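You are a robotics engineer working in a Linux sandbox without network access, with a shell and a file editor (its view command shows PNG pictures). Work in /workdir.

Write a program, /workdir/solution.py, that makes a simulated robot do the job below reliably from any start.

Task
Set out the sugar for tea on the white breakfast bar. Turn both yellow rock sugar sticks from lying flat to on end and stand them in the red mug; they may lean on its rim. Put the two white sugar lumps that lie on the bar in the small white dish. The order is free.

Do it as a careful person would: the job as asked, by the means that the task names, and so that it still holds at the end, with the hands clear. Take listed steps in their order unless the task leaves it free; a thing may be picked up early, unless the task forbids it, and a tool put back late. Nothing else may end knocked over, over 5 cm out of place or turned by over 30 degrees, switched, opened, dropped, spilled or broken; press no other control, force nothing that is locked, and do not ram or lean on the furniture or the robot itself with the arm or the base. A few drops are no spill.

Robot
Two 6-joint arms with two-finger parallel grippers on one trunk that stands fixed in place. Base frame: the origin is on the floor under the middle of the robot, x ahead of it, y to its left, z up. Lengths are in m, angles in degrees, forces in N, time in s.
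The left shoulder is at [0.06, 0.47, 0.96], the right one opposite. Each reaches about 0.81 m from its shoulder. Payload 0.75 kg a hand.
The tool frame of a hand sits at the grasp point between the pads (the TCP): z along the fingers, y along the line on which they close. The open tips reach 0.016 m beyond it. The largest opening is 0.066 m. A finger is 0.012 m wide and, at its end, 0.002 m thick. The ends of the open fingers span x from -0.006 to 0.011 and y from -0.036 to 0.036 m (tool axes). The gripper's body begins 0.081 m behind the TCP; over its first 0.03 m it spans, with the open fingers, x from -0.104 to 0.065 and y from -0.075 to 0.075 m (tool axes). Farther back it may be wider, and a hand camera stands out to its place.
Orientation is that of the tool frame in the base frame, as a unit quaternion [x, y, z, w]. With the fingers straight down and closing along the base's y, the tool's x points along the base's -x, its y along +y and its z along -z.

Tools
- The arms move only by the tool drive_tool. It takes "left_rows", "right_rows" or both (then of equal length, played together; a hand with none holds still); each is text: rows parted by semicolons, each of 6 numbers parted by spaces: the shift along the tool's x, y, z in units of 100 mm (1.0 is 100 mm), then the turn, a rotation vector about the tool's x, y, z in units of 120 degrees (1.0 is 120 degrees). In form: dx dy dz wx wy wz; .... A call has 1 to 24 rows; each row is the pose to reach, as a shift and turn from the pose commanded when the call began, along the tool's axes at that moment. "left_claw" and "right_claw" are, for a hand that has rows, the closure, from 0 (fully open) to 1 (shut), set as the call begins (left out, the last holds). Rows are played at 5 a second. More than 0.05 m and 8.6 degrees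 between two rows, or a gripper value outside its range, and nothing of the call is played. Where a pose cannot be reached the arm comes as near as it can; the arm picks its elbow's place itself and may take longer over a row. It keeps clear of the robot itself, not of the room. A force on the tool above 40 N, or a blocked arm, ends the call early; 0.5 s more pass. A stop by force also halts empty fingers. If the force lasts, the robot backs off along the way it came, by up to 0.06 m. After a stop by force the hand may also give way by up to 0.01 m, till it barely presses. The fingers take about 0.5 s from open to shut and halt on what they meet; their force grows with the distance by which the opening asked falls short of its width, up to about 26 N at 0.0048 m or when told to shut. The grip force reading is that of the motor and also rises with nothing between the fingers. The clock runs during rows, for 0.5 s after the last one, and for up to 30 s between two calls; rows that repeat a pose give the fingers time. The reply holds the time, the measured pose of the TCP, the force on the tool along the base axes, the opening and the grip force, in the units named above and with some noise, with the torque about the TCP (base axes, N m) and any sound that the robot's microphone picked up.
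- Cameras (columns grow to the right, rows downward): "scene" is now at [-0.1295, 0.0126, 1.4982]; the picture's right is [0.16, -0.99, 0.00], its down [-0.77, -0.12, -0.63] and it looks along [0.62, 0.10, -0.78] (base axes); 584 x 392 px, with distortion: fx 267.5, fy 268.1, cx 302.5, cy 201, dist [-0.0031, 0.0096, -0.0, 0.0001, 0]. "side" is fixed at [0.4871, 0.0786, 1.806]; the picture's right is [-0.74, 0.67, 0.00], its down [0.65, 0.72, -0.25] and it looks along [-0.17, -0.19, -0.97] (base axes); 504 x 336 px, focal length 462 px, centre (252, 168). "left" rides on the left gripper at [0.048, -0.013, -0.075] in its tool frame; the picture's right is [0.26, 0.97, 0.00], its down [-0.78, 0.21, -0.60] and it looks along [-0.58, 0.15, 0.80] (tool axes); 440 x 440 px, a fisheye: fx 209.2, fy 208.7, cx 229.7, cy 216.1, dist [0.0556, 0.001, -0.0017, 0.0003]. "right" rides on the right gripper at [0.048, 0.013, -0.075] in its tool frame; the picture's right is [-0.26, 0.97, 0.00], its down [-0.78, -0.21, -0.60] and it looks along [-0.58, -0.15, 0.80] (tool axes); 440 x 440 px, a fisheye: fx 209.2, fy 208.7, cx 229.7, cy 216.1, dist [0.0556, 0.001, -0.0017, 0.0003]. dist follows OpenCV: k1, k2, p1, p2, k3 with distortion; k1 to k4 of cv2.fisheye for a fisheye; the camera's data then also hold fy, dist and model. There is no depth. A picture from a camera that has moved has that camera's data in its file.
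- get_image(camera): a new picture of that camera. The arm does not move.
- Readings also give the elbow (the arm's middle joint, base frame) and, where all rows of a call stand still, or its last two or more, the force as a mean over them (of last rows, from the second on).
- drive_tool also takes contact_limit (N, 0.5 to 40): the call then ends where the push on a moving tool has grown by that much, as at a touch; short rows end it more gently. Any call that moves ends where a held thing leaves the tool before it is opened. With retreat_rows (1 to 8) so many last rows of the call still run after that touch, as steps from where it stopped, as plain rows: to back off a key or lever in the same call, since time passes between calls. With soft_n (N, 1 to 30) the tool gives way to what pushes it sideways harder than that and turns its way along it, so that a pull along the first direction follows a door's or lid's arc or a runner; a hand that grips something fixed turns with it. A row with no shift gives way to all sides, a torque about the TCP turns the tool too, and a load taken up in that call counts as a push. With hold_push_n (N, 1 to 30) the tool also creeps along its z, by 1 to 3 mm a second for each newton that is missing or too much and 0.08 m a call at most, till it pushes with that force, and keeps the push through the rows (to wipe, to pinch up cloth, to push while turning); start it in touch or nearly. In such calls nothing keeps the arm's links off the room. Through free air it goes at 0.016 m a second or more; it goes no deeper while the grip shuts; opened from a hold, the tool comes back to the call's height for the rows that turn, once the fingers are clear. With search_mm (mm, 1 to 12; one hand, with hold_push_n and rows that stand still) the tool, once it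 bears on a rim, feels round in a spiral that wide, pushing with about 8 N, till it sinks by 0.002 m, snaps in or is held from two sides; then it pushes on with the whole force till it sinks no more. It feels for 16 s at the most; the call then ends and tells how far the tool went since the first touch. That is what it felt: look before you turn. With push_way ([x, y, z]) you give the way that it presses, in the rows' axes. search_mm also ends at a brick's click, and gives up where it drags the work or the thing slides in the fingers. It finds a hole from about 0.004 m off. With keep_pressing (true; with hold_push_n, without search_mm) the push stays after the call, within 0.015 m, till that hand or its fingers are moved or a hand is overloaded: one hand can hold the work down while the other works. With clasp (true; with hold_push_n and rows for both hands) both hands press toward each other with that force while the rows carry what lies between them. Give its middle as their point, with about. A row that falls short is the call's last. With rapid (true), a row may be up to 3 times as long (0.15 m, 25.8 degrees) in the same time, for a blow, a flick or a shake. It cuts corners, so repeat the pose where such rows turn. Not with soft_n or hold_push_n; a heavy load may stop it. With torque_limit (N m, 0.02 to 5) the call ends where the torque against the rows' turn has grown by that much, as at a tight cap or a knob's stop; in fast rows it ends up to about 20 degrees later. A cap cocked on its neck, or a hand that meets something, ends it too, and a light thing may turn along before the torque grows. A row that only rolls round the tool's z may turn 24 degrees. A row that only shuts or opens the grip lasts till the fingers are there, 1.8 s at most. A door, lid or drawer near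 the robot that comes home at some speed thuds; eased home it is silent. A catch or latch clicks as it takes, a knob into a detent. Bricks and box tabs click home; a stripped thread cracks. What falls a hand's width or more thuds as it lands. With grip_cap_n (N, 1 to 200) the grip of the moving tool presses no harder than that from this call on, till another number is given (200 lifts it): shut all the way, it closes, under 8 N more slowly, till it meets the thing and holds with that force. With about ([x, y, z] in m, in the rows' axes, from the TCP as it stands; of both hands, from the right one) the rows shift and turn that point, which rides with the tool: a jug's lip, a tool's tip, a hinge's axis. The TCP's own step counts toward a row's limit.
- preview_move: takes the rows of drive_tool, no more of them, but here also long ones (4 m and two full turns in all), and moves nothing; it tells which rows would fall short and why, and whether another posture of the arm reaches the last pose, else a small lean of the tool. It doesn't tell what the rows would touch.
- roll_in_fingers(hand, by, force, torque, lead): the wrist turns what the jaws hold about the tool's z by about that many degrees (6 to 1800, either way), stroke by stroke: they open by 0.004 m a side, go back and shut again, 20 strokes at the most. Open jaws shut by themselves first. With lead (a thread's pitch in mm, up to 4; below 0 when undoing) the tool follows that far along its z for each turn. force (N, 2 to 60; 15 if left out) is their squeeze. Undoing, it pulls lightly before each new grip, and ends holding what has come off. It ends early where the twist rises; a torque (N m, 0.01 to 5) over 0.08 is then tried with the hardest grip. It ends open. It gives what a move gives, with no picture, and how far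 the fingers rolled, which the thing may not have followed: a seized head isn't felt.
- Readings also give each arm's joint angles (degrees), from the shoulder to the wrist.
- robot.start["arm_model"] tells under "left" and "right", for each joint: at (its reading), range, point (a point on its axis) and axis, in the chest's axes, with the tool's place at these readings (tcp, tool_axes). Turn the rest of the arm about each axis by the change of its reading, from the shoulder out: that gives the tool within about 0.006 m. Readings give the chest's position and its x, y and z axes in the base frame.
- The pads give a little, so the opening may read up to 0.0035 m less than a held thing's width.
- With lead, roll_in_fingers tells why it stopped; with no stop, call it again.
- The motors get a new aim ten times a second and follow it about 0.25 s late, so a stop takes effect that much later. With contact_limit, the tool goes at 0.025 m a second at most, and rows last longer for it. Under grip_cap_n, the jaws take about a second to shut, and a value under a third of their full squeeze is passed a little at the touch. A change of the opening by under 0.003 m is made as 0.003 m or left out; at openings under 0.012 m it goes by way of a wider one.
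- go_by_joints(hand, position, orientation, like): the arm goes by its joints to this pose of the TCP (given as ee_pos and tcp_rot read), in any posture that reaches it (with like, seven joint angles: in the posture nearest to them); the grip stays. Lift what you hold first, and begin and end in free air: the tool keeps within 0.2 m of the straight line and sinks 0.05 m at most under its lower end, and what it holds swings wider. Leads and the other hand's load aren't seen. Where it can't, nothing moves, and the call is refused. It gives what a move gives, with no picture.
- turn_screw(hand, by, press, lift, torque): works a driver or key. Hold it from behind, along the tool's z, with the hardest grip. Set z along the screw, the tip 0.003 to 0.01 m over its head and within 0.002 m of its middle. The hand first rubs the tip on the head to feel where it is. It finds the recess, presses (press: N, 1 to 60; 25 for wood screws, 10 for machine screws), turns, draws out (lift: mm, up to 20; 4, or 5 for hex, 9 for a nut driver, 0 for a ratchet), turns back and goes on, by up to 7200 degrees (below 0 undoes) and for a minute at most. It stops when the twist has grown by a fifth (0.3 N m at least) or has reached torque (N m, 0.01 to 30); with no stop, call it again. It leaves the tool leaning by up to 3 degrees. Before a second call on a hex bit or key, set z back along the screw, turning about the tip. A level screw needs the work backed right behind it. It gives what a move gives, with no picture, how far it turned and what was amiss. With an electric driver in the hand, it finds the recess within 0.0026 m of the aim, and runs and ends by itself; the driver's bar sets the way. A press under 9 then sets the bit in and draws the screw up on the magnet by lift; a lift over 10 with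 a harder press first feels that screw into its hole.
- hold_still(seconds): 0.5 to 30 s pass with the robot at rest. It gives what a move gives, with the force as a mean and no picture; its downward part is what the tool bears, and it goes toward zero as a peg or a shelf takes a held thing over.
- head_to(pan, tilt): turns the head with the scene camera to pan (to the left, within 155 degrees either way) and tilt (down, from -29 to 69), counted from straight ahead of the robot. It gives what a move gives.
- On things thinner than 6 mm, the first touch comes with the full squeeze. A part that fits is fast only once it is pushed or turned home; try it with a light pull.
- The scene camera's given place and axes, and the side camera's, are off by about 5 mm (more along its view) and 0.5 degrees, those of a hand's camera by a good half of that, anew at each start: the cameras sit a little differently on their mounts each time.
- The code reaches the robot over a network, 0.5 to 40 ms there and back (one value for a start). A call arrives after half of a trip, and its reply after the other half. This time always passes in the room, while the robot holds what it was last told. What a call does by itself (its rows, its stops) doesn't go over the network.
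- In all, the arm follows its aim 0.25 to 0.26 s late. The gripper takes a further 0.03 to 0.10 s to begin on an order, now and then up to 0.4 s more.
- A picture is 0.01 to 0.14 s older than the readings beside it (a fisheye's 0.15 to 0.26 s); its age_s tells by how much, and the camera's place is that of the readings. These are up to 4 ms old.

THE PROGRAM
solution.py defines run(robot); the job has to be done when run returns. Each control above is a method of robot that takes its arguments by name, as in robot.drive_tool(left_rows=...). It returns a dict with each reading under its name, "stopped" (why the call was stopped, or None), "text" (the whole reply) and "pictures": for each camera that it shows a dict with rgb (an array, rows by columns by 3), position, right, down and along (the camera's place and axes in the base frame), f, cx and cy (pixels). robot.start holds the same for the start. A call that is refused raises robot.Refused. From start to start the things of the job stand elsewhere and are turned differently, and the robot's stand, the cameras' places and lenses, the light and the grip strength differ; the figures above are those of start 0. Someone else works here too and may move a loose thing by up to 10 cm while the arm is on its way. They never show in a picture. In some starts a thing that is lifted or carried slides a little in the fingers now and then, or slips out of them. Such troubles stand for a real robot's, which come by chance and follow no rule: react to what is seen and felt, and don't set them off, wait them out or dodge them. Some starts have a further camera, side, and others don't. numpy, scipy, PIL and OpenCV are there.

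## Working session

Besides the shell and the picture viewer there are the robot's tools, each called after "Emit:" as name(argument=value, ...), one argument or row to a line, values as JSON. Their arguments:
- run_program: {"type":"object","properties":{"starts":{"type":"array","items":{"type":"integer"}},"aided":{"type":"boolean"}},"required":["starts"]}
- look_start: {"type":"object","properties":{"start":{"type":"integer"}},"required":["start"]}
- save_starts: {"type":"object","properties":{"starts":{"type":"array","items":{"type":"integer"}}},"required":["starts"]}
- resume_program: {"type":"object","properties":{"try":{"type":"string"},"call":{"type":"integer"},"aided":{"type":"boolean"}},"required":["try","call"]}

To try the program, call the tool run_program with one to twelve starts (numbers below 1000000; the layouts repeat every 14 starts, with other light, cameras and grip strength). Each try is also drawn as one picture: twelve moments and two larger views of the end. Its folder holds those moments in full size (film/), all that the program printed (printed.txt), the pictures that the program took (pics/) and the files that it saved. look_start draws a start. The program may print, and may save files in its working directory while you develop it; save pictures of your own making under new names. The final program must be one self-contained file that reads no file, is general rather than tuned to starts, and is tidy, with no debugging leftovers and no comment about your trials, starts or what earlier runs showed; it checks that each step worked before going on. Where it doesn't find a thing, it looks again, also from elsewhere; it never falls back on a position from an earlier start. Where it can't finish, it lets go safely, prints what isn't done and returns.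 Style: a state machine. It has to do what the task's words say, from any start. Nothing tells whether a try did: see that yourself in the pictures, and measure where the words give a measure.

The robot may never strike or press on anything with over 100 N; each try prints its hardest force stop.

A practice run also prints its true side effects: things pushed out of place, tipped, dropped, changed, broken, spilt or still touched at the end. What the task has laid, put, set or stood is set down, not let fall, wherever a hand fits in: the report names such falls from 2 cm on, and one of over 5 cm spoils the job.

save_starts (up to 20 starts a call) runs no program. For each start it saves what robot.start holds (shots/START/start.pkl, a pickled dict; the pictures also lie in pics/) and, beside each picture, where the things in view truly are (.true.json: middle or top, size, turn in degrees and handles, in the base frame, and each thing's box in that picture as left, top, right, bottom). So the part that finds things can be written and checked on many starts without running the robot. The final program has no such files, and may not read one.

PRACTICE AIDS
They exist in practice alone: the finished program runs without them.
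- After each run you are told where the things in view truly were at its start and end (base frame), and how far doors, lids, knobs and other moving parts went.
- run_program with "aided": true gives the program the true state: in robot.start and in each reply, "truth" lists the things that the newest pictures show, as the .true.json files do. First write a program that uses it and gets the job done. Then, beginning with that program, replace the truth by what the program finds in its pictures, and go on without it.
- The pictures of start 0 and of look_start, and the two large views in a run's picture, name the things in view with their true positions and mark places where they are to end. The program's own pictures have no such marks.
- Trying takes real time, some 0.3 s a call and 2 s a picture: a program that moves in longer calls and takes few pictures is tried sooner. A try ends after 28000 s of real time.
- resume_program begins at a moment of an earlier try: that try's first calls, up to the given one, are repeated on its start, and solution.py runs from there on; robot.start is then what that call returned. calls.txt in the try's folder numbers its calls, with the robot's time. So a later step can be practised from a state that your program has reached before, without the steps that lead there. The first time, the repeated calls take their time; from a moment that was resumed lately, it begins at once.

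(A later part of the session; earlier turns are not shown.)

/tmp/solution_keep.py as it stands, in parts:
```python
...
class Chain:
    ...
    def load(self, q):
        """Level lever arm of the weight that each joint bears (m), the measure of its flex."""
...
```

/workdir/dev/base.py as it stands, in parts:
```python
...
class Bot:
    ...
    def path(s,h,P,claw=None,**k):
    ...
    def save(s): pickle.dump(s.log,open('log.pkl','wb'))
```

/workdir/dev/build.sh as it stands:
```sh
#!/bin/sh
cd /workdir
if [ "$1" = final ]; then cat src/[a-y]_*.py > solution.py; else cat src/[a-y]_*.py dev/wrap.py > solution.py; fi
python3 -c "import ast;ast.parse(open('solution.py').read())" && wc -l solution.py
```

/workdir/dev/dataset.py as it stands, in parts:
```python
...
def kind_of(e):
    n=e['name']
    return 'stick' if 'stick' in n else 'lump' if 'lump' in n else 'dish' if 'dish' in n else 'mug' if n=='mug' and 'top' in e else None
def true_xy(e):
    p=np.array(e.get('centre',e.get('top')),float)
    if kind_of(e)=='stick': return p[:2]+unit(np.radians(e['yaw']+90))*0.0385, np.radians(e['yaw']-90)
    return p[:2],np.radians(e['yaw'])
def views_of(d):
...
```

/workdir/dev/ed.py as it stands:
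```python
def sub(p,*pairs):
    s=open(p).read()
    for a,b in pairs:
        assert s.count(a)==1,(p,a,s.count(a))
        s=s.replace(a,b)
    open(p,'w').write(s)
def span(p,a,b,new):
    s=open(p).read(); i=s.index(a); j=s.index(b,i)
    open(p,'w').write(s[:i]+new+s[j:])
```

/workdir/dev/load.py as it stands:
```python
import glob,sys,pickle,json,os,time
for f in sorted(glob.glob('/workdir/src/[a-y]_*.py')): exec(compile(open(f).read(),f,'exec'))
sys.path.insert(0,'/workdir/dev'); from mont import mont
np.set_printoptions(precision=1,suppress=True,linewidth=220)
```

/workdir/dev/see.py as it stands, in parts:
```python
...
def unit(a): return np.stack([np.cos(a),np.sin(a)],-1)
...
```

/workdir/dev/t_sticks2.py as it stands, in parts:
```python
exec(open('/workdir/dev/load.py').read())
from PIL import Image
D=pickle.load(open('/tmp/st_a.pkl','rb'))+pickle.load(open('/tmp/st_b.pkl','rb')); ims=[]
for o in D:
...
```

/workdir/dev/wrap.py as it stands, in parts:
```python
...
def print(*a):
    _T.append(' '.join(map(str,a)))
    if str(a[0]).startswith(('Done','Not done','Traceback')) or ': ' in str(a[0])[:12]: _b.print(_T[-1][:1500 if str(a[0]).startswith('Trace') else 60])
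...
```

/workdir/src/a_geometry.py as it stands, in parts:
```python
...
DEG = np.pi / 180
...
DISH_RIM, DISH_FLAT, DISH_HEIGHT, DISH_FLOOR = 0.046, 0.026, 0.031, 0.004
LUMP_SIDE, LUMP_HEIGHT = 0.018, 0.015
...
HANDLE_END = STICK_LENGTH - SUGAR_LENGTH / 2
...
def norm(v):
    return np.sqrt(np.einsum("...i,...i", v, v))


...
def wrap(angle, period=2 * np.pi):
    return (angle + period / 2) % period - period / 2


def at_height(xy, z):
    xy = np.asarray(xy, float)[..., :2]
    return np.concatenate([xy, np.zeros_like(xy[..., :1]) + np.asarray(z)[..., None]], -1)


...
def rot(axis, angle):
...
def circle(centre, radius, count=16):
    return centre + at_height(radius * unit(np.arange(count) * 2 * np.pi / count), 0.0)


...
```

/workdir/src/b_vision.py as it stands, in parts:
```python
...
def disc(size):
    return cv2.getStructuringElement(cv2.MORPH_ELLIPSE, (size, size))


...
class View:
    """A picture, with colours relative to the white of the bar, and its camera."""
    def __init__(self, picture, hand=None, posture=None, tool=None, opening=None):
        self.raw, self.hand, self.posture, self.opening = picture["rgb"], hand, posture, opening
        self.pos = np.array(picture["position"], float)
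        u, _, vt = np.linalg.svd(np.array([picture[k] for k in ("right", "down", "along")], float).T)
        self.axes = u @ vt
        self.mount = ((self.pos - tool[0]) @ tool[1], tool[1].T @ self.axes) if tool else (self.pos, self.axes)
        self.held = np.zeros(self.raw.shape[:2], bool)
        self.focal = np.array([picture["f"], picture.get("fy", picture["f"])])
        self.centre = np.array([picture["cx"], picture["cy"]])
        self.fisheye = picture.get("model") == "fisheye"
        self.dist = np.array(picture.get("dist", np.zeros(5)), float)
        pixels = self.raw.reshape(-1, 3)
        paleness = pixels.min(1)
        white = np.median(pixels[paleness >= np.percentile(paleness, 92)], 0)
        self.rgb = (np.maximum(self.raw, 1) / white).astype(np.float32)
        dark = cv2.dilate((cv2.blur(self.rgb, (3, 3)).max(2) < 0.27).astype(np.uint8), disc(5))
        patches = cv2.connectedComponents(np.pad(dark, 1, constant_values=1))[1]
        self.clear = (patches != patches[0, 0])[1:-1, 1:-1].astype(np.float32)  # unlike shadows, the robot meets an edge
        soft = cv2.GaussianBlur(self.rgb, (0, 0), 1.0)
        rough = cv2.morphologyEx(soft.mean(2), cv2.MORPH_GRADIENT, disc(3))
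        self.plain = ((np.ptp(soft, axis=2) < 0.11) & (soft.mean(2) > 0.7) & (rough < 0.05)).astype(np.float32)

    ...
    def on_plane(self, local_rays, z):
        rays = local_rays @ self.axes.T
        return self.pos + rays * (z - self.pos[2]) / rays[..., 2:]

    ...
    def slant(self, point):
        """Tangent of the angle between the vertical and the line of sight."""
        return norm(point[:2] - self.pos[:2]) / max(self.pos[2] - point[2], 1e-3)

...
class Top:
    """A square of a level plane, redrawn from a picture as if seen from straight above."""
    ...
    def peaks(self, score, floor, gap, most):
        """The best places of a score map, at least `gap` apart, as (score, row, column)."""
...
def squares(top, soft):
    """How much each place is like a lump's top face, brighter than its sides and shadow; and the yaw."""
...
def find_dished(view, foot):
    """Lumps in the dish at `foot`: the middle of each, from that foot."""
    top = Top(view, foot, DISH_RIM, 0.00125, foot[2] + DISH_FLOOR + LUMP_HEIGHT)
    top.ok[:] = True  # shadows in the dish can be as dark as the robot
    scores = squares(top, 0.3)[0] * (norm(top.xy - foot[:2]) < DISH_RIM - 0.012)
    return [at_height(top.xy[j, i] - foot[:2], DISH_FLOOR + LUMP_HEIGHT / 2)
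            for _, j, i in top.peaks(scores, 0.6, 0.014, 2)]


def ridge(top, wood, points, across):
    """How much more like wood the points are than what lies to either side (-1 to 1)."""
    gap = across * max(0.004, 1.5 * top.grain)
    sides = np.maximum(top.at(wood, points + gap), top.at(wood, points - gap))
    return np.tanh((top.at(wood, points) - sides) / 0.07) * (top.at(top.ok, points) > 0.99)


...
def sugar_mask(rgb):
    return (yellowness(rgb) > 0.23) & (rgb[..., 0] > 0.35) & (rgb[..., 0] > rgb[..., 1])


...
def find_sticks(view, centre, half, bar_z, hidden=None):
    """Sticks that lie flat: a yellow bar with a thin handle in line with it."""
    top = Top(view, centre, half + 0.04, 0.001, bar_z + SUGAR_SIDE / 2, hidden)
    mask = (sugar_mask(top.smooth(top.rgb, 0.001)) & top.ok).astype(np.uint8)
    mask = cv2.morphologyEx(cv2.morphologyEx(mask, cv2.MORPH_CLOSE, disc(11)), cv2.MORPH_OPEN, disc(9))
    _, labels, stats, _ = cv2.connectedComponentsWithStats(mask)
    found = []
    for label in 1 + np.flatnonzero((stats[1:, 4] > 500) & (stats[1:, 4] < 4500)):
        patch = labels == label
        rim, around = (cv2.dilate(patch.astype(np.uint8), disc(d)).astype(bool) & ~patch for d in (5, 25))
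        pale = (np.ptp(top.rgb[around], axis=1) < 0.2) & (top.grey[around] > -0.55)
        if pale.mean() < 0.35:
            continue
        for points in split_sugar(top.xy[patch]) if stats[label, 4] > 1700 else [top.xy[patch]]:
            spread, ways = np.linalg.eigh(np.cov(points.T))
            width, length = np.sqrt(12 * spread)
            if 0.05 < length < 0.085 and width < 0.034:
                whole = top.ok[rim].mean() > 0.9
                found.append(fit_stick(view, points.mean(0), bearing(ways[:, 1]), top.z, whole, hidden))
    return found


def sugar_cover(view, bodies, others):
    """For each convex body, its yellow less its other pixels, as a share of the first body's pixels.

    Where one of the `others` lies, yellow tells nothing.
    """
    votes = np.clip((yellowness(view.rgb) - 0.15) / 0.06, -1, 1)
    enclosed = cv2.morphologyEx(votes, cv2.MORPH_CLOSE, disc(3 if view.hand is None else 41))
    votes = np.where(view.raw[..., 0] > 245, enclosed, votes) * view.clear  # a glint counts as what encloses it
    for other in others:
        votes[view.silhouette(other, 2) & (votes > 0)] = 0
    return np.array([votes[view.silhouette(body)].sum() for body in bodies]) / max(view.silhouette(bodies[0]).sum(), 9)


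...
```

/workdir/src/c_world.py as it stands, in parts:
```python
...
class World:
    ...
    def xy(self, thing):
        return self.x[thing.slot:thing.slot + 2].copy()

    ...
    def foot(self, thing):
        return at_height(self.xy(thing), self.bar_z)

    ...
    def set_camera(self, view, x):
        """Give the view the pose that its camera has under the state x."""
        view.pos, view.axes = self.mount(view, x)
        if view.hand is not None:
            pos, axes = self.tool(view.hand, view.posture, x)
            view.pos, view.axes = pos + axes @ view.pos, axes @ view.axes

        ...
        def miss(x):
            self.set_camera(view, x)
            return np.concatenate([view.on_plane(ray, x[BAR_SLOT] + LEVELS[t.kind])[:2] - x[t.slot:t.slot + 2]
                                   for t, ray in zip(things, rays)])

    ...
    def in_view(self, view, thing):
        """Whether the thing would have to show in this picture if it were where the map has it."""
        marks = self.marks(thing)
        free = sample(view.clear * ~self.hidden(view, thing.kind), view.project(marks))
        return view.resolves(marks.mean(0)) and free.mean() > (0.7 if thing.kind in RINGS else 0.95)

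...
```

View /tmp/m.png

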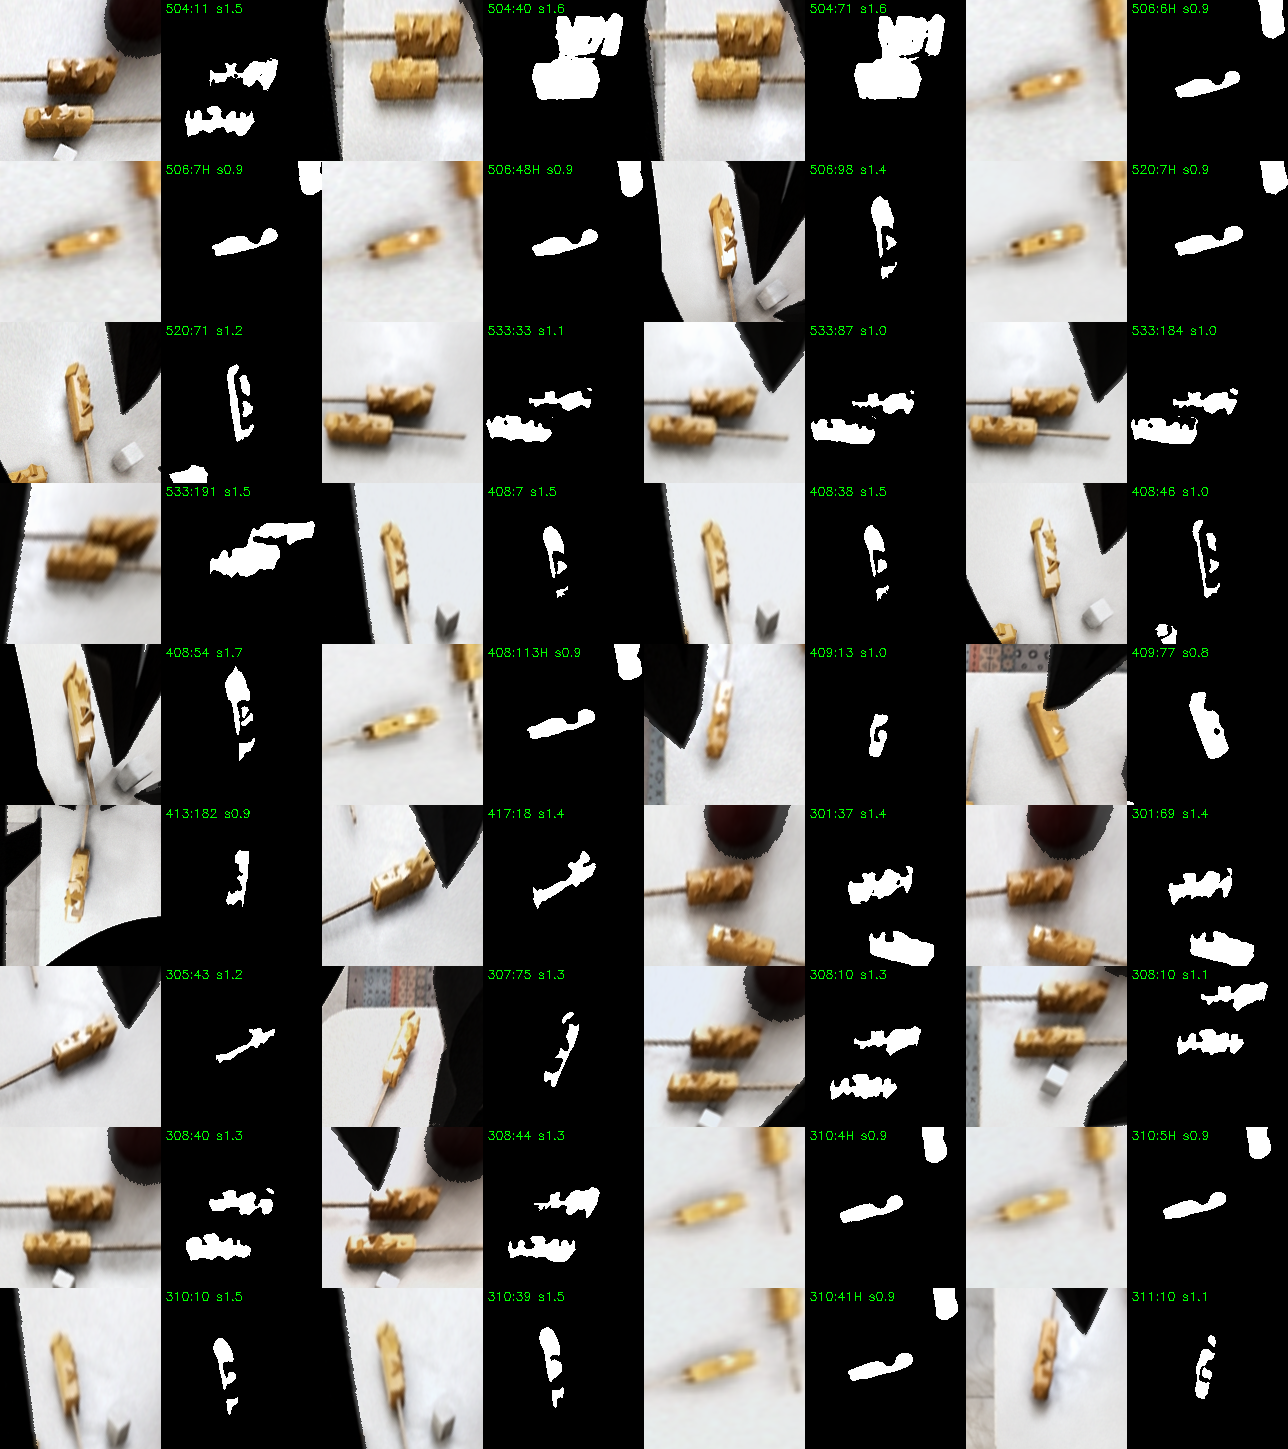

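```bash
cd /workdir && export OMP_NUM_THREADS=1 && cat > dev/t_sticks.py <<'EOF'
exec(open('/workdir/dev/load.py').read())
D=pickle.load(open('/tmp/st_a.pkl','rb'))+pickle.load(open('/tmp/st_b.pkl','rb'))
V=[(View(o['pic'],o['hand']),o) for o in D]
SRC=open('/workdir/src/b_vision.py').read(); SRC=SRC[SRC.index('def ridge'):SRC.index('def sugar_cover')]
def bench(tag):
    R={'hand':[],'head':[]}; miss=[]
    for v,o in V:
        hid=np.unpackbits(o['hidden'])[:v.clear.size].reshape(v.clear.shape)>0
        f=[s for s in find_sticks(v,o['xy'],0.035,o['z'],hid) if norm(s.xy-o['xy'])<0.02]
        if f and f[0].sure:
            s=f[0]; e=(v.on_plane(s.end,o['z']+0.008)[:2]-s.xy)@unit(s.yaw)-HANDLE_END if s.end is not None else np.nan
            side=np.mean((v.on_plane(s.outline,o['z']+0.008)[:,:2]-s.xy)@unit(o['yaw']+np.pi/2))
            R['hand' if o['hand'] else 'head'].append((wrap(s.yaw-o['yaw'])/DEG,s.score,e*1000,side*1000))
        else: miss.append(o['name'][9:]+('' if o['hand'] else 'H')+('(%.2f)'%f[0].score if f else ''))
    for k,r in R.items():
        r=np.array(r); ok=np.abs(r[:,0])<20
        print(tag,k,len(r),'flipped',(~ok).sum(),'yaw rms %.2f'%np.sqrt(np.mean(r[ok,0]**2)),'score',np.round(np.percentile(r[:,1],[2,10,50])*100),'len mean %.2f sd %.2f side sd %.2f'%(np.nanmean(r[:,2]),np.nanstd(r[:,2]),np.nanstd(r[:,3])))
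    print('  miss',len(miss),' '.join(miss[:14]),flush=True)
for w in sys.argv[1:]:
    y,r,c,op=w.split(',')
    exec(SRC.replace('> 0.23','> '+y).replace('> 0.35) & (rgb','> %s) & (rgb'%r).replace('CLOSE, disc(11)','CLOSE, disc(%s)'%c).replace('OPEN, disc(9)','OPEN, disc(%s)'%op))
    bench(w)
EOF
(python3 dev/t_sticks.py 0.23,0.35,11,9 0.23,0.35,11,7 0.18,0.35,11,9 0.18,0.25,11,9 > /tmp/a.txt & python3 dev/t_sticks.py 0.18,0.25,11,7 0.15,0.25,11,9 0.2,0.25,13,7 0.16,0.3,9,9 > /tmp/b.txt; wait); cat /tmp/a.txt /tmp/b.txt
```

```text
bash:  9864 Killed                     python3 dev/t_sticks.py 0.18,0.25,11,7 0.15,0.25,11,9 0.2,0.25,13,7 0.16,0.3,9,9 > /tmp/b.txt
```

```bash
cd /workdir && export OMP_NUM_THREADS=1 && free -m | head -2; pkill -f t_sticks; sed -i 's/^V=.*$//; s/for v,o in V:/for o in D:\n        v=View(o["pic"],o["hand"])/' dev/t_sticks.py && (python3 dev/t_sticks.py 0.23,0.35,11,9 0.23,0.35,11,7 0.18,0.35,11,9 0.18,0.25,11,9 > /tmp/a.txt & python3 dev/t_sticks.py 0.18,0.25,11,7 0.15,0.25,11,9 0.2,0.25,13,7 0.16,0.3,9,9 > /tmp/b.txt; wait); cat /tmp/a.txt /tmp/b.txt
```

```text
               total        used        free      shared  buff/cache   available
Mem:            3984         238        3847          13          45        3746
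Still running in the background as job /tmp/bash_jobs.1000/877b5a3ccb34 (pid 9883).
```

```bash
cat /tmp/a.txt /tmp/b.txt
```

```text
0.23,0.35,11,9 hand 443 flipped 0 yaw rms 1.07 score [52. 67. 95.] len mean 0.09 sd 2.34 side sd 1.63
0.23,0.35,11,9 head 362 flipped 0 yaw rms 0.84 score [40. 52. 69.] len mean -0.57 sd 2.90 side sd 1.00
  miss 36 504:11 504:40 504:71 506:6H 506:7H 506:48H 506:98 520:7H 520:71 533:33 533:87 533:184 533:191 408:7
0.23,0.35,11,7 hand 451 flipped 0 yaw rms 1.15 score [51. 67. 95.] len mean 0.13 sd 2.42 side sd 1.69
0.23,0.35,11,7 head 367 flipped 0 yaw rms 0.86 score [40. 51. 69.] len mean -0.60 sd 2.87 side sd 1.00
  miss 23 504:11 504:40 504:71 506:6H 506:7H 506:48H 533:87 533:191 408:7 408:38 408:46 408:54 409:13 409:77(0.99)
0.18,0.35,11,9 hand 459 flipped 0 yaw rms 1.42 score [42. 63. 94.] len mean 0.12 sd 2.54 side sd 2.37
0.18,0.35,11,9 head 370 flipped 0 yaw rms 0.92 score [40. 51. 68.] len mean -0.80 sd 2.98 side sd 1.30
  miss 12 504:40 504:71 533:74(0.77) 421:137(0.97) 408:7 408:38 408:54 409:13 409:77(0.99) 305:43 308:44 310:10
0.18,0.25,11,9 hand 458 flipped 0 yaw rms 1.41 score [46. 64. 94.] len mean 0.11 sd 2.48 side sd 2.43
0.18,0.25,11,9 head 370 flipped 0 yaw rms 0.92 score [40. 51. 68.] len mean -0.80 sd 2.98 side sd 1.30
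  miss 13 504:40 504:71 533:74(0.77) 421:137(0.97) 408:7 408:38 408:54 409:13 409:77(0.99) 421:209(0.97) 308:8 308:76 310:10
0.18,0.25,11,7 hand 460 flipped 0 yaw rms 1.49 score [43. 64. 94.] len mean 0.16 sd 2.46 side sd 2.49
0.18,0.25,11,7 head 370 flipped 0 yaw rms 0.92 score [41. 51. 68.] len mean -0.90 sd 3.02 side sd 1.30
  miss 11 504:40 504:71 533:74(0.77) 421:137(0.97) 408:38 408:54 409:13 409:77(0.99) 421:209(0.98) 308:8 308:76
0.15,0.25,11,9 hand 456 flipped 0 yaw rms 1.59 score [41. 60. 94.] len mean 0.10 sd 2.73 side sd 2.86
0.15,0.25,11,9 head 369 flipped 0 yaw rms 1.14 score [39. 51. 68.] len mean -0.81 sd 3.40 side sd 2.11
  miss 16 504:40 504:71 533:74(0.77) 533:182H(0.13) 533:196 421:137(0.97) 408:54 409:13 409:77(0.99) 413:35(0.09) 421:56(0.06) 421:209(0.97) 308:8 308:44(0.12)
0.2,0.25,13,7 hand 459 flipped 0 yaw rms 1.37 score [45. 64. 95.] len mean 0.23 sd 2.37 side sd 2.23
0.2,0.25,13,7 head 370 flipped 0 yaw rms 0.87 score [41. 51. 69.] len mean -0.68 sd 2.89 side sd 1.06
  miss 12 504:40 504:71 533:74(0.79) 421:137(0.98) 408:7 408:38 408:54 409:13 409:77(0.99) 308:8 308:76 310:10
0.16,0.3,9,9 hand 461 flipped 0 yaw rms 1.62 score [40. 59. 94.] len mean 0.14 sd 2.55 side sd 2.78
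0.16,0.3,9,9 head 370 flipped 0 yaw rms 1.09 score [40. 51. 68.] len mean -0.84 sd 3.35 side sd 1.93
  miss 10 504:40 504:71 421:137(0.97) 408:46 408:54 409:13 409:77(0.99) 421:209(0.97) 307:75 308:8
```

```bash
cd /workdir && export OMP_NUM_THREADS=1 && sed -i 's/yellowness(rgb) > 0.23/yellowness(rgb) > 0.21/; s/cv2.MORPH_OPEN, disc(9))/cv2.MORPH_OPEN, disc(7))/' src/b_vision.py && grep -n "> 0.21\|MORPH_OPEN" src/b_vision.py && cat > dev/mk_dish.py <<'EOF'
exec(open('/workdir/dev/dataset.py').read().split("if __name__")[0])
out=[]
for d in sys.argv[2:]:
    for W,v,k,nxt,truth,way,arms in views_of(d):
        if not truth or not v.hand or k['hold']: continue
        W.x=nxt['x'].copy(); W.set_camera(v,W.x); t=W.dish
        M=[true_xy(e)[0] for e in truth if kind_of(e)=='dish']
        if t.place!='bar' or not M or norm(M[0]-W.xy(t))>0.015 or not W.in_view(v,t) or v.slant(W.foot(t))>1.2: continue
        L=[true_xy(e)[0]-M[0] for e in truth if kind_of(e)=='lump' and norm(true_xy(e)[0]-M[0])<0.04]
        out.append(dict(name='%s:%d'%(d[5:],k['n']),main=k['state']=='confirm' and v.slant(W.foot(t))<0.9,pic=dict(rgb=v.raw,position=v.pos,right=v.axes[:,0],down=v.axes[:,1],along=v.axes[:,2],f=v.focal[0],fy=v.focal[1],cx=v.centre[0],cy=v.centre[1],model='fisheye',dist=v.dist),hand=v.hand,foot=W.foot(t),L=L,n=sum(u.rest is not None for u in W.pieces[:2])))
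pickle.dump(out,open(sys.argv[1],'wb')); print(len(out))
EOF
(python3 dev/mk_dish.py /tmp/di_a.pkl runs/024_* runs/023_* runs/018_* &  python3 dev/mk_dish.py /tmp/di_b.pkl runs/022_* runs/020_* ; wait) 2>&1 | tail
cat > dev/t_dish.py <<'EOF'
exec(open('/workdir/dev/load.py').read())
from collections import Counter
from PIL import Image
D=pickle.load(open('/tmp/di_a.pkl','rb'))+pickle.load(open('/tmp/di_b.pkl','rb')); C=Counter(); ims=[]
for o in D:
    v=View(o['pic'],o['hand']); f=find_dished(v,o['foot']); n=max(o['n'],len(o['L'])); C[(o['main'],n,len(f))]+=1
    bad=any(min([norm(x[:2]-l) for l in o['L']]+[1 if len(o['L'])==n else 0])>0.008 for x in f)
    if len(f)>n or (len(f)<n and o['main']) or bad:
        top=Top(v,o['foot'],0.05,0.000625,o['foot'][2]+0.019); im=(np.clip(top.rgb,0,1.1)*230).astype(np.uint8).copy()
        for x in f: cv2.circle(im,tuple(np.round((o['foot'][:2]+x[:2]-top.origin)/top.step).astype(int).tolist()),2,(255,0,0),-1)
        cv2.putText(im,'%s %d/%d'%(o['name'][9:],len(f),n),(2,12),0,0.4,(0,160,0)); ims.append(im)
for k in sorted(C): print(k,C[k])
c=8; ims+=[ims[0]*0]*(-len(ims)%c)
Image.fromarray(np.vstack([np.hstack(ims[i:i+c]) for i in range(0,len(ims),c)])).save('/tmp/m.png')
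EOF
python3 dev/t_dish.py
```

```text
352:    return (yellowness(rgb) > 0.21) & (rgb[..., 0] > 0.35) & (rgb[..., 0] > rgb[..., 1])
375:    mask = cv2.morphologyEx(cv2.morphologyEx(mask, cv2.MORPH_CLOSE, disc(11)), cv2.MORPH_OPEN, disc(7))
141
149
(False, 0, 0) 71
(np.False_, 1, 0) 1
(False, 1, 1) 50
(np.False_, 2, 1) 16
(False, 2, 2) 48
(np.True_, 1, 1) 35
(np.True_, 2, 2) 69
```

View /tmp/m.png

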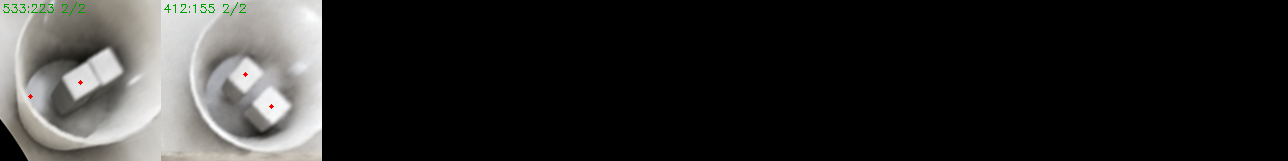

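```bash
cd /workdir && export OMP_NUM_THREADS=1 && sed -i "s/(len(f)<n and o\['main'\])/len(f)<n/; s/'%s %d\/%d'%(o\['name'\]\[9:\],len(f),n)/'%s %d\/%d s%.1f'%(o['name'][9:],len(f),n,v.slant(o['foot']))/" dev/t_dish.py && python3 dev/t_dish.py
```

```text
(False, 0, 0) 71
(np.False_, 1, 0) 1
(False, 1, 1) 50
(np.False_, 2, 1) 16
(False, 2, 2) 48
(np.True_, 1, 1) 35
(np.True_, 2, 2) 69
```

View /tmp/m.png

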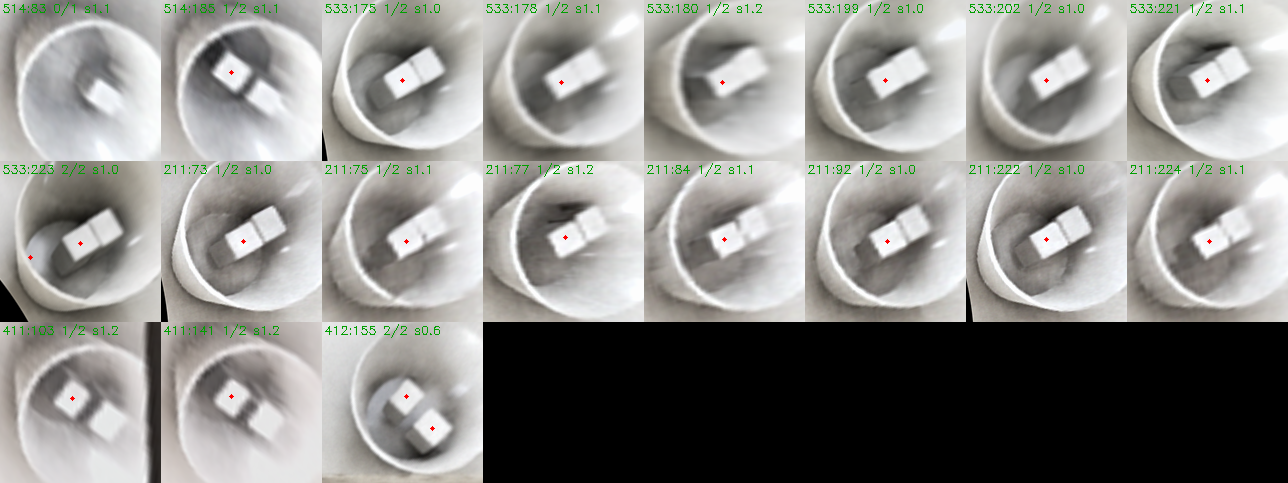

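```bash
cd /workdir && export OMP_NUM_THREADS=1 && python3 - <<'EOF'
import sys; sys.path.insert(0,'dev')
from ed import *
span('src/b_vision.py','''    top.ok[:] = True  # shadows in''','def ridge(','''    found = []
    for _ in range(2):
        scores, yaws = squares(top, 0.3)
        for _, j, i in top.peaks(scores * (norm(top.xy - foot[:2]) < DISH_RIM - 0.014), 0.6, 0.014, 1):
            found.append(at_height(top.xy[j, i] - foot[:2], DISH_FLOOR + LUMP_HEIGHT / 2))
            own = np.abs((top.xy - top.xy[j, i]) @ rot(2, yaws[j, i])[:2, :2]).max(-1) < LUMP_SIDE / 2
            top.grey[own] -= 1  # so that a lump that touches this one has an edge on that side too
    return found


''')
sub('src/b_vision.py',('''        patches = cv2.connectedComponents(np.pad(dark, 1, constant_values=1))[1]
        self.clear = (patches != patches[0, 0])[1:-1, 1:-1].astype(np.float32)  # unlike shadows, the robot meets an edge
''','''        patches = cv2.connectedComponents(np.pad(dark, 1, constant_values=1))[1]  # the robot meets the frame
        self.clear = (patches != patches[0, 0])[1:-1, 1:-1].astype(np.float32)
'''))
EOF
python3 dev/t_dish.py
```

```text
(False, 0, 0) 71
(np.False_, 1, 0) 2
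(False, 1, 1) 49
(np.False_, 2, 1) 6
(False, 2, 2) 58
(np.True_, 1, 1) 35
(np.True_, 2, 2) 69
```

View /tmp/m.png

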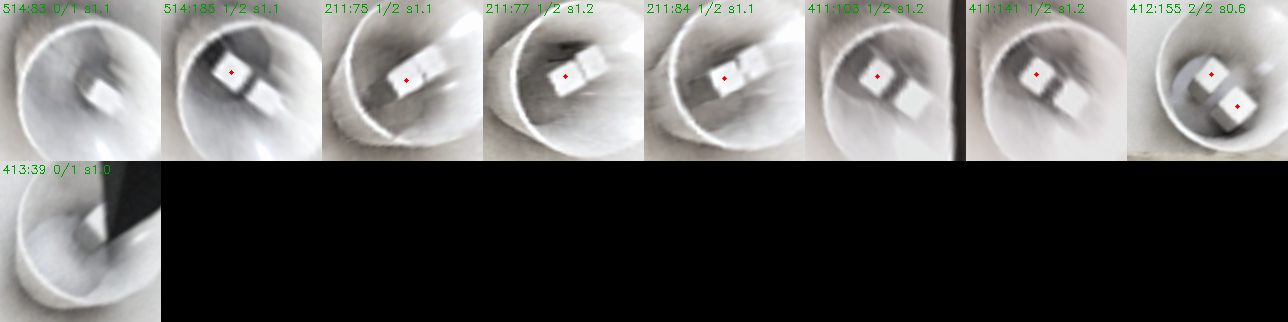

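```bash
cd /workdir && export OMP_NUM_THREADS=1 && mkdir -p /tmp/old/dev && sed 's#/workdir/src/#/workdir/old/src_024/#' dev/load.py > /tmp/old/load.py && sed 's#/workdir/dev/load.py#/tmp/old/load.py#' dev/dataset.py > /tmp/old/dataset.py && sed 's#/workdir/dev/dataset.py#/tmp/old/dataset.py#' dev/t_detect.py > /tmp/old/t_detect.py && R="runs/024_start504 runs/024_start506 runs/024_start510 runs/024_start514 runs/024_start516 runs/024_start533" && (F=1 timeout 560 python3 dev/t_detect.py /tmp/new.png $R > /tmp/a.txt 2>&1 & F=1 timeout 560 python3 /tmp/old/t_detect.py /tmp/oldd.png $R > /tmp/b.txt 2>&1; wait); paste /tmp/a.txt /tmp/b.txt
```

```text
(no output)
```

```bash
cd /workdir && export OMP_NUM_THREADS=1 OPENCV_FOR_THREADS_NUM=1 && R="runs/024_start504 runs/024_start506 runs/024_start514 runs/024_start533" && (F=1 python3 dev/t_detect.py /tmp/new.png $R > /tmp/a.txt 2>&1 & F=1 python3 /tmp/old/t_detect.py /tmp/oldd.png $R > /tmp/b.txt 2>&1; wait); paste /tmp/a.txt /tmp/b.txt
```

```text
('mug', 'head') 72 miss 4 false 0	('mug', 'head') 70 miss 5 false 0
('dish', 'head') 79 miss 2 false 0	('dish', 'head') 79 miss 2 false 0
('lump', 'head') 45 miss 1 false 21	('lump', 'head') 45 miss 1 false 18
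('stick', 'head') 98 miss 4 false 0	('stick', 'head') 83 miss 20 false 0
('mug', 'hand') 35 miss 0 false 0	('mug', 'hand') 33 miss 1 false 0
('dish', 'hand') 62 miss 4 false 2	('dish', 'hand') 62 miss 4 false 2
('lump', 'hand') 61 miss 2 false 1	('lump', 'hand') 60 miss 2 false 1
('stick', 'hand') 95 miss 5 false 0	('stick', 'hand') 59 miss 15 false 0
```

View /tmp/new.png

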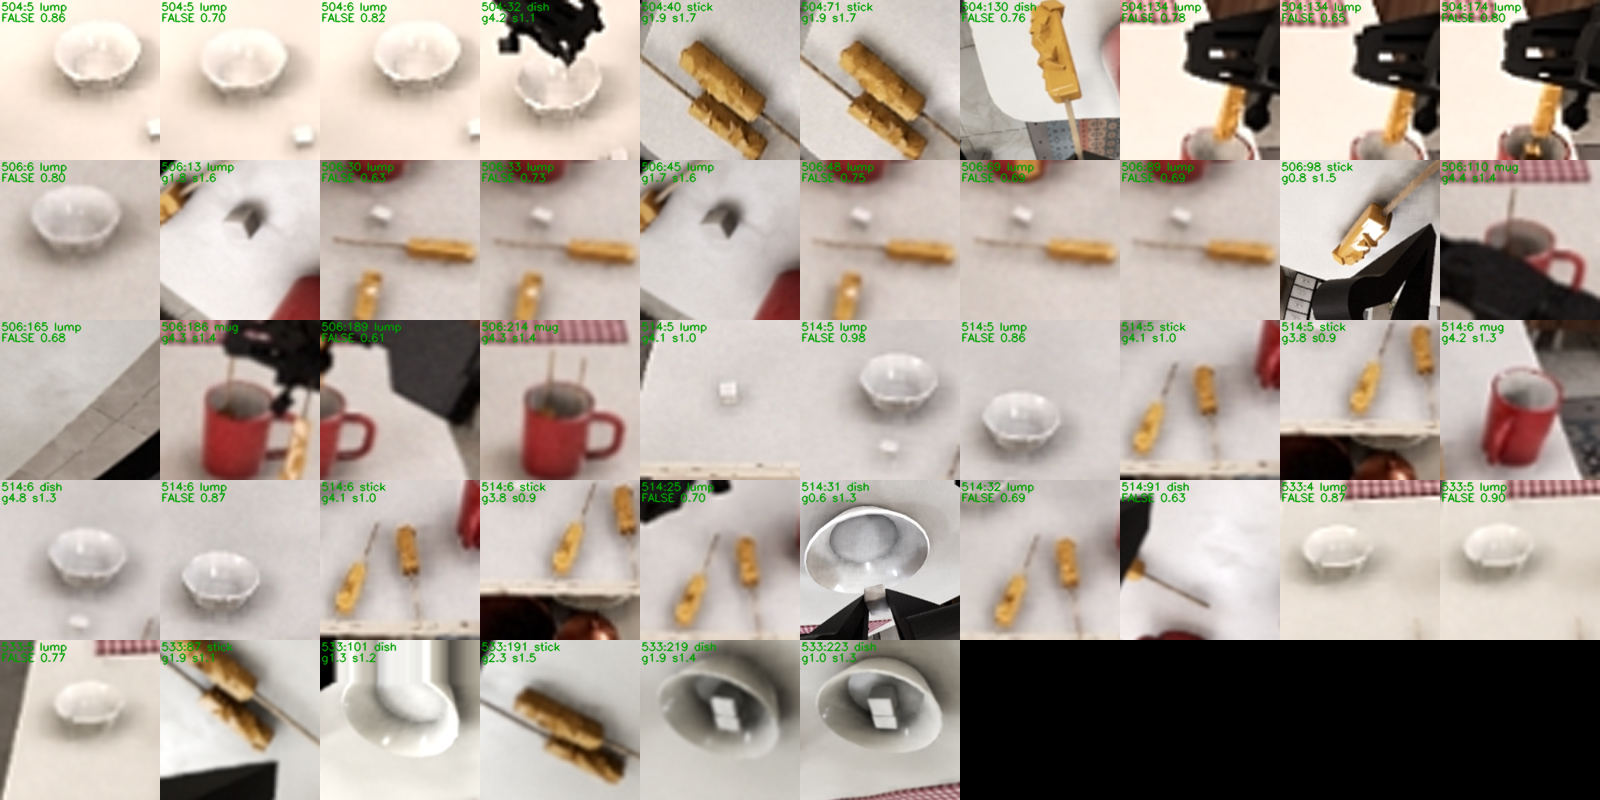

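```bash
cd /workdir && dev/build.sh && for s in 519 520 506; do echo == $s; grep -v "^ [0-9]* \(insp\|gras\|conf\|sear\)\|^ plan" runs/024_start$s/trace.txt | cut -c1-140; done; grep -c "search" runs/024_*/trace.txt; grep "!!" runs/024_*/trace.txt | cut -c1-200
```

```text
2148 solution.py
== 519
 6 surv h mLllss 3.5 [('mug', [681, -130]), ('lump', [479, 65]), ('lump', [458, 146]), ('stick', [471, -19]), ('stick', [539, -125])]
[6 t=11] search  
[23 t=81] inspect right 5
 36 down c1.6  tilt 25 left [-0.3  0.7 -0.6] lag [0 1 2] side 2
   !! call 39 drive_tool STOPPED stopped in row 6 (right hand): the held thing left the tool; the commanded pose is now the measured one | 
grasp: stopped in row 6 (right hand): the held thing left the tool; the commanded pose is now the measured one
[40 t=112] recover right 5
 43 surv h mdllss 2.5 [('stick', [535, -130])]
[43 t=119] inspect left 3
 57 down c9.9  tilt 20 left [ 1.   1.3 -0.8] lag [ 2  1 -1] side 1
 65 carr l -d-H-- 0.8 
 69 set_ l ---H-- 0.0 
 73 down c9.8  tilt 60 left [-0.3 -0.6 -0.1] lag [2 4 3] side 3
[76 t=192] confirm left 3
   holds [[14, -11]]
[82 t=205] inspect left 2
 91 down c9.7  tilt 20 left [ 0.2  0.8 -0.1] lag [-2  1  1] side 1
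 100 carr l -dHH-- 0.4 
 104 set_ l --HH-- 0.0 
 106 down c9.3  tilt 55 left [-0.1 -0.3 -1. ] lag [ 3 -1] side 1
[109 t=269] confirm left 2
   holds [[-3, -4], [12, -9]]
[115 t=281] inspect right 5
 125 down c1.9  tilt 25 left [ 0.  -0.  -0.3] lag [-1  0  1] side 1
   refit [-2.2  0.   4.3] -4
 134 carr r m-HH-H 1.2 
   holds []
 138 set_ r -dHH-H 2.0 
 146 down c2.0  tilt 61 left [-0.1  0.3 -0.7] lag [ 2  2  0  0 -3  3  1 -1] side 2
[150 t=346] confirm right 5
   holds [[9, 6, 9, 6]]
[155 t=356] inspect right 4
[159 t=367] inspect right 4
 167 down c10.5 RELAY tilt 10 left [ 0.1  0.6 -0.9] lag [ 2 -1 -1] side 1
 176 set_ r --HHHH 0.0 
 180 down c9.1 RELAY tilt 10 left [-0.1 -0.3 -1.1] lag [ 1  2  0 -1] side 1
[186 t=411] inspect right 4
 194 down c4.3  tilt 30 left [-0.6  0.4  0.8] lag [0 0 1] side 2
   !! call 197 drive_tool STOPPED stopped in row 6 (right hand): the held thing left the tool; the commanded pose is now the measured one | 
grasp: stopped in row 6 (right hand): the held thing left the tool; the commanded pose is now the measured one
[198 t=435] recover right 4
 201 surv h ??HHsH 0.0 [('stick', [439, -124])]
[201 t=441] inspect right 4
 210 down c4.6  tilt 20 left [ 0.4  0.5 -0.2] lag [1 0 1] side 1
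 218 carr r m-HHHH 2.4 
   holds [[12, 6, 4, 6]]
 222 set_ r --HHHH 0.0 
 222 set_ h m?HHHH 0.3 [('mug', [683, -137])]
 225 carr r m-HHHH 3.9 
   holds [[12, 9, 12, 9]]
 229 set_ r --HHHH 0.0 
 237 down c3.5  tilt 70 left [ 0.1  0.7 -0.8] lag [ 1 -2 -1  3  2  3  2 -1] side 2
[241 t=512] confirm right 4
   holds [[12, 9, 12, 9], [6, 3, 6, -5]]
 246 surv h m?HHHH 0.7 [('mug', [673, -137])]
[246 t=522] review  4
[246 t=522] confirm left 
   holds [[-4, -4], [12, -9]]
Done: both sticks stand in the mug and both lumps lie in the dish.
t 535.3
== 520
 7 surv h mdllsL 1.0 [('mug', [626, -148]), ('dish', [583, 48]), ('lump', [390, 115]), ('lump', [530, -141]), ('stick', [482, -195])]
[7 t=14] search  
[11 t=30] inspect left 2
 23 down c1.0  tilt 10 left [ 0.6 -0.8 -0.4] lag [0 0 0] side 1
 31 carr l -dH--- 1.5 
 34 set_ l -?H--- 0.0 
 37 down c1.0  tilt 40 left [-0.7 -0.7  0.5] lag [4 1 1] side 1
[40 t=76] confirm left 2
   holds [[14, -10]]
[46 t=87] inspect right 5
 60 down c1.4  tilt 35 left [-0.2  0.2 -0.3] lag [ 0 -1 -1] side 1
   !! call 63 drive_tool STOPPED stopped in row 5 (right hand): the held thing left the tool; the commanded pose is now the measured one | 
grasp: stopped in row 5 (right hand): the held thing left the tool; the commanded pose is now the measured one
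[64 t=133] recover right 5
 67 surv h mdHlss 0.9 [('stick', [412, -111])]
[67 t=140] inspect right 3
 78 down c9.8  tilt 30 left [-0.4 -1.3 -1.7] lag [-2  1  2] side 1
 87 carr r -dHH-- 3.6 
 91 set_ r --HH-- 0.0 
 97 down c8.4  tilt 60 left [ 1.  -1.2 -1.4] lag [ 1  3 -2] side 1
[100 t=219] confirm right 3
   holds [[14, -12], [14, 11]]
[106 t=233] inspect right 5
[111 t=247] inspect right 5
 122 down c1.6  tilt 25 left [ 0.7 -0.8  0.4] lag [1 0 1] side 1
   refit [-1.1  0.   2.2] -2
   refit [-2.7  0.  -1.4] 0
 131 carr r mdHH-H 0.9 
   holds []
 134 set_ r -dHH-H 0.4 
 145 down c1.9  tilt 63 left [-0.3  0.3 -1.2] lag [1 0 0 0 0 0 1 1] side 2
[149 t=303] confirm right 5
   holds [[6, -6, 14, -4]]
[154 t=313] inspect right 4
 165 down c6.5  tilt 5 left [1.  0.7 1.3] lag [-2  3 -4] side 2
 175 carr r --HHHH 0.0 
 178 carr r -dHHHH 0.4 
 182 carr r --HHHH 0.0 
 185 carr r --HHHH 0.0 
 190 set_ r L-HHHH 0.0 
 194 down c8.8 RELAY tilt 5 left [0.1 0.2 0.7] lag [0 0 1 1] side 2
 199 surv h mdHHsH 0.6 [('mug', [615, -146])]
[199 t=387] inspect right 4
 210 down c4.0  tilt 30 left [-0.2  0.1 -1.6] lag [0 0 0] side 1
   refit [-6.9  0.   9.9] -10
 219 carr r m-HHHH 0.4 
   holds [[9, -6, 16, -2]]
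 223 set_ r m-HHHH 0.5 
   holds []
 231 down c3.1  tilt 50 left [ 0.5 -0.   0.6] lag [-1 -1  0  2  3  2  1  1] side 2
[235 t=449] confirm right 4
   holds [[9, -3, 17, -1], [-21, -3, -21, -3]]
[240 t=458] review  4
[240 t=458] confirm left 
   holds [[12, -12], [15, 10]]
Done: both sticks stand in the mug and both lumps lie in the dish.
t 470.9
== 506
 7 surv h mdllsL 4.3 [('mug', [626, -145]), ('dish', [582, 50]), ('lump', [531, -138]), ('lump', [389, 115]), ('stick', [484, -193])]
[7 t=14] search  
[11 t=35] inspect left 3
 22 down c1.0  tilt 10 left [-0.1 -0.3  0. ] lag [-2  1  0] side 1
 30 carr l -d-H-- 1.7 
 33 set_ l -?-H-- 0.0 
 39 down c1.0  tilt 40 left [ 0.4  1.5 -1.8] lag [ 1 -2  3] side 1
[42 t=84] confirm left 3
   holds [[14, -10]]
[48 t=95] inspect right 5
 60 down c1.4  tilt 35 left [ 0.8 -0.1 -0.1] lag [ 0 -1  0] side 1
   refit [-1.4  0.   2. ] -2
   refit [-2.4  0.  -1.8] 0
 69 carr r md-H-H 0.5 
   holds []
 72 set_ r md-H-H 0.5 
   holds []
 80 down c1.3  tilt 53 left [-0.7  0.4  0.4] lag [-2 -1  0  0  0  1  0  0] side 3
[84 t=173] confirm right 5
   holds [[6, 15, 2, 8]]
[89 t=182] inspect right 2
 97 down c8.7  tilt 20 left [-0.1 -0.2  0.3] lag [-1  2  0] side 1
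 106 carr r -dHH-H 1.0 
 110 set_ r --HH-H 0.0 
 113 down c8.2  tilt 60 left [-0.7  0.4  0.5] lag [0 2 1] side 1
[116 t=250] confirm right 2
   holds [[15, -10], [11, 14]]
[122 t=262] inspect right 4
 130 down c6.9  tilt 5 left [-0.2  0.2  0.5] lag [1 1 1] side 1
 139 carr r --HHHH 0.0 
 142 carr r --HHHH 0.0 
 146 carr r -dHHHH 0.2 
 149 carr r --HHHH 0.0 
 153 set_ r L-HHHH 0.0 
 158 down c8.8 RELAY tilt 5 left [ 0.3 -0.5  0.2] lag [1 3 3 1] side 1
 163 surv h mdHHsH 0.6 [('mug', [619, -149])]
[163 t=335] inspect right 4
[167 t=347] inspect right 4
 177 down c4.0  tilt 25 left [-0.7 -0.2  0.3] lag [0 1 0] side 1
   refit [-1.1  0.   2.2] -2
 186 carr r m-HHHH 0.8 
   holds [[6, 12, -2, 10]]
 189 set_ r --HHHH 0.0 
 200 down c4.9  tilt 63 left [ 0.2 -0.7 -0.6] lag [ 2 -3 -2  1  4  2  0  2] side 2
[204 t=404] confirm right 4
   holds [[0, 15, 6, 9], [-15, -18, -7, -18]]
[209 t=414] review  4
[209 t=414] confirm left 
   holds [[11, 14], [14, -11]]
Done: both sticks stand in the mug and both lumps lie in the dish.
t 426.7
runs/024_start504/trace.txt:0
runs/024_start505/trace.txt:0
runs/024_start506/trace.txt:1
runs/024_start507/trace.txt:0
runs/024_start510/trace.txt:0
runs/024_start513/trace.txt:0
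runs/024_start514/trace.txt:0
runs/024_start516/trace.txt:1
runs/024_start519/trace.txt:1
runs/024_start520/trace.txt:1
runs/024_start527/trace.txt:0
runs/024_start533/trace.txt:3
runs/024_start519/trace.txt:   !! call 39 drive_tool STOPPED stopped in row 6 (right hand): the held thing left the tool; the commanded pose is now the measured one | 
runs/024_start519/trace.txt:   !! call 197 drive_tool STOPPED stopped in row 6 (right hand): the held thing left the tool; the commanded pose is now the measured one | 
runs/024_start520/trace.txt:   !! call 63 drive_tool STOPPED stopped in row 5 (right hand): the held thing left the tool; the commanded pose is now the measured one | 
```

Emit:
run_program(
  starts=[533],
  aided=true,
)

```text
start 533: the program ran to its end; ended at 439 s after 215 calls; force stops 0; side effects: none; picture: runs/025_start533/film.png
truly, at the start (base frame, m): rock sugar stick middle [0.497, -0.132, 0.903], turned -88.0 degrees; mug top [0.675, -0.133, 0.901], turned -105.0 degrees; rock sugar stick middle [0.504, -0.022, 0.903], turned 94.0 degrees; sugar lump middle [0.453, 0.141, 0.902], turned 79.0 degrees; ground walnut dish middle [0.697, 0.087, 0.911], turned -6.0 degrees; sugar lump middle [0.475, 0.06, 0.902], turned 172.0 degrees; mug middle [0.67, -0.151, 0.938], turned -105.0 degrees
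truly, at the end (base frame, m): rock sugar stick middle [0.691, -0.137, 0.97], turned 101.0 degrees; mug top [0.675, -0.133, 0.901], turned -105.0 degrees; rock sugar stick middle [0.663, -0.125, 0.97], turned 117.0 degrees; sugar lump middle [0.712, 0.074, 0.906], turned 55.0 degrees; ground walnut dish middle [0.697, 0.087, 0.911], turned -6.0 degrees; sugar lump middle [0.697, 0.085, 0.906], turned 147.0 degrees
grasp: stopped in row 6 (right hand): the held thing left th
Done: both sticks stand in the mug and both lumps lie in the
```

```bash
cd /workdir && export OMP_NUM_THREADS=1 && head -30 runs/025_start533/trace.txt | cut -c1-150 && python3 dev/pics.py runs/024_start520 170 171 175 178 182 185 190 219
```

```text
 5 surv h mdllss 2.0 [('mug', [685, -134]), ('dish', [701, 87]), ('lump', [478, 60]), ('lump', [455, 141]), ('stick', [542, -131]), ('stick', [472, -2
 plan 2 ('left', 10.3, True) 5.9s
 plan 3 ('left', 10.3, True) 4.9s
 plan 4 ('right', 1.7, True) 1.1s
 plan 5 ('right', 9.2, False) 1.8s
[5 t=9] inspect right 4
 7 insp r m----- 3.3 
 11 insp r --llss 0.4 
 13 gras r --l-s- 1.4 
 18 down c1.6  tilt 25 left [-0.3 -0.   0.1] lag [0 0 1] side 1
   !! call 21 drive_tool STOPPED stopped in row 6 (right hand): the held thing left the tool; the commanded pose is now the measured one | 
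grasp: stopped in row 6 (right hand): the held thing left the tool; the commanded pose is now the measured one
[22 t=57] recover right 4
 25 surv h mdllss 1.0 [('stick', [529, -128])]
 plan 2 ('left', 9.9, True) 4.8s
 plan 3 ('left', 9.9, True) 4.9s
 plan 5 ('right', 9.1, False) 1.4s
 plan 4 ('right', 2.2, True) 1.1s
[25 t=64] inspect left 3
 27 insp l -d---- 5.0 
 30 insp l --ll?s 3.3 
 32 gras l --ll-s 2.0 
 39 down c10.1  tilt 20 left [ 1.1 -0.4 -0. ] lag [1 0 0] side 1
 44 gras l --lH-- 0.1 
 47 carr l -d-H-- 0.8 
 51 set_ l ---H-- 0.0 
 55 down c10.3  tilt 60 left [-0.3 -0.6 -0.1] lag [ 0 -1  2] side 2
[58 t=138] confirm left 3
 61 conf l -d-H-- 0.5 
   holds [[15, -11]]
```

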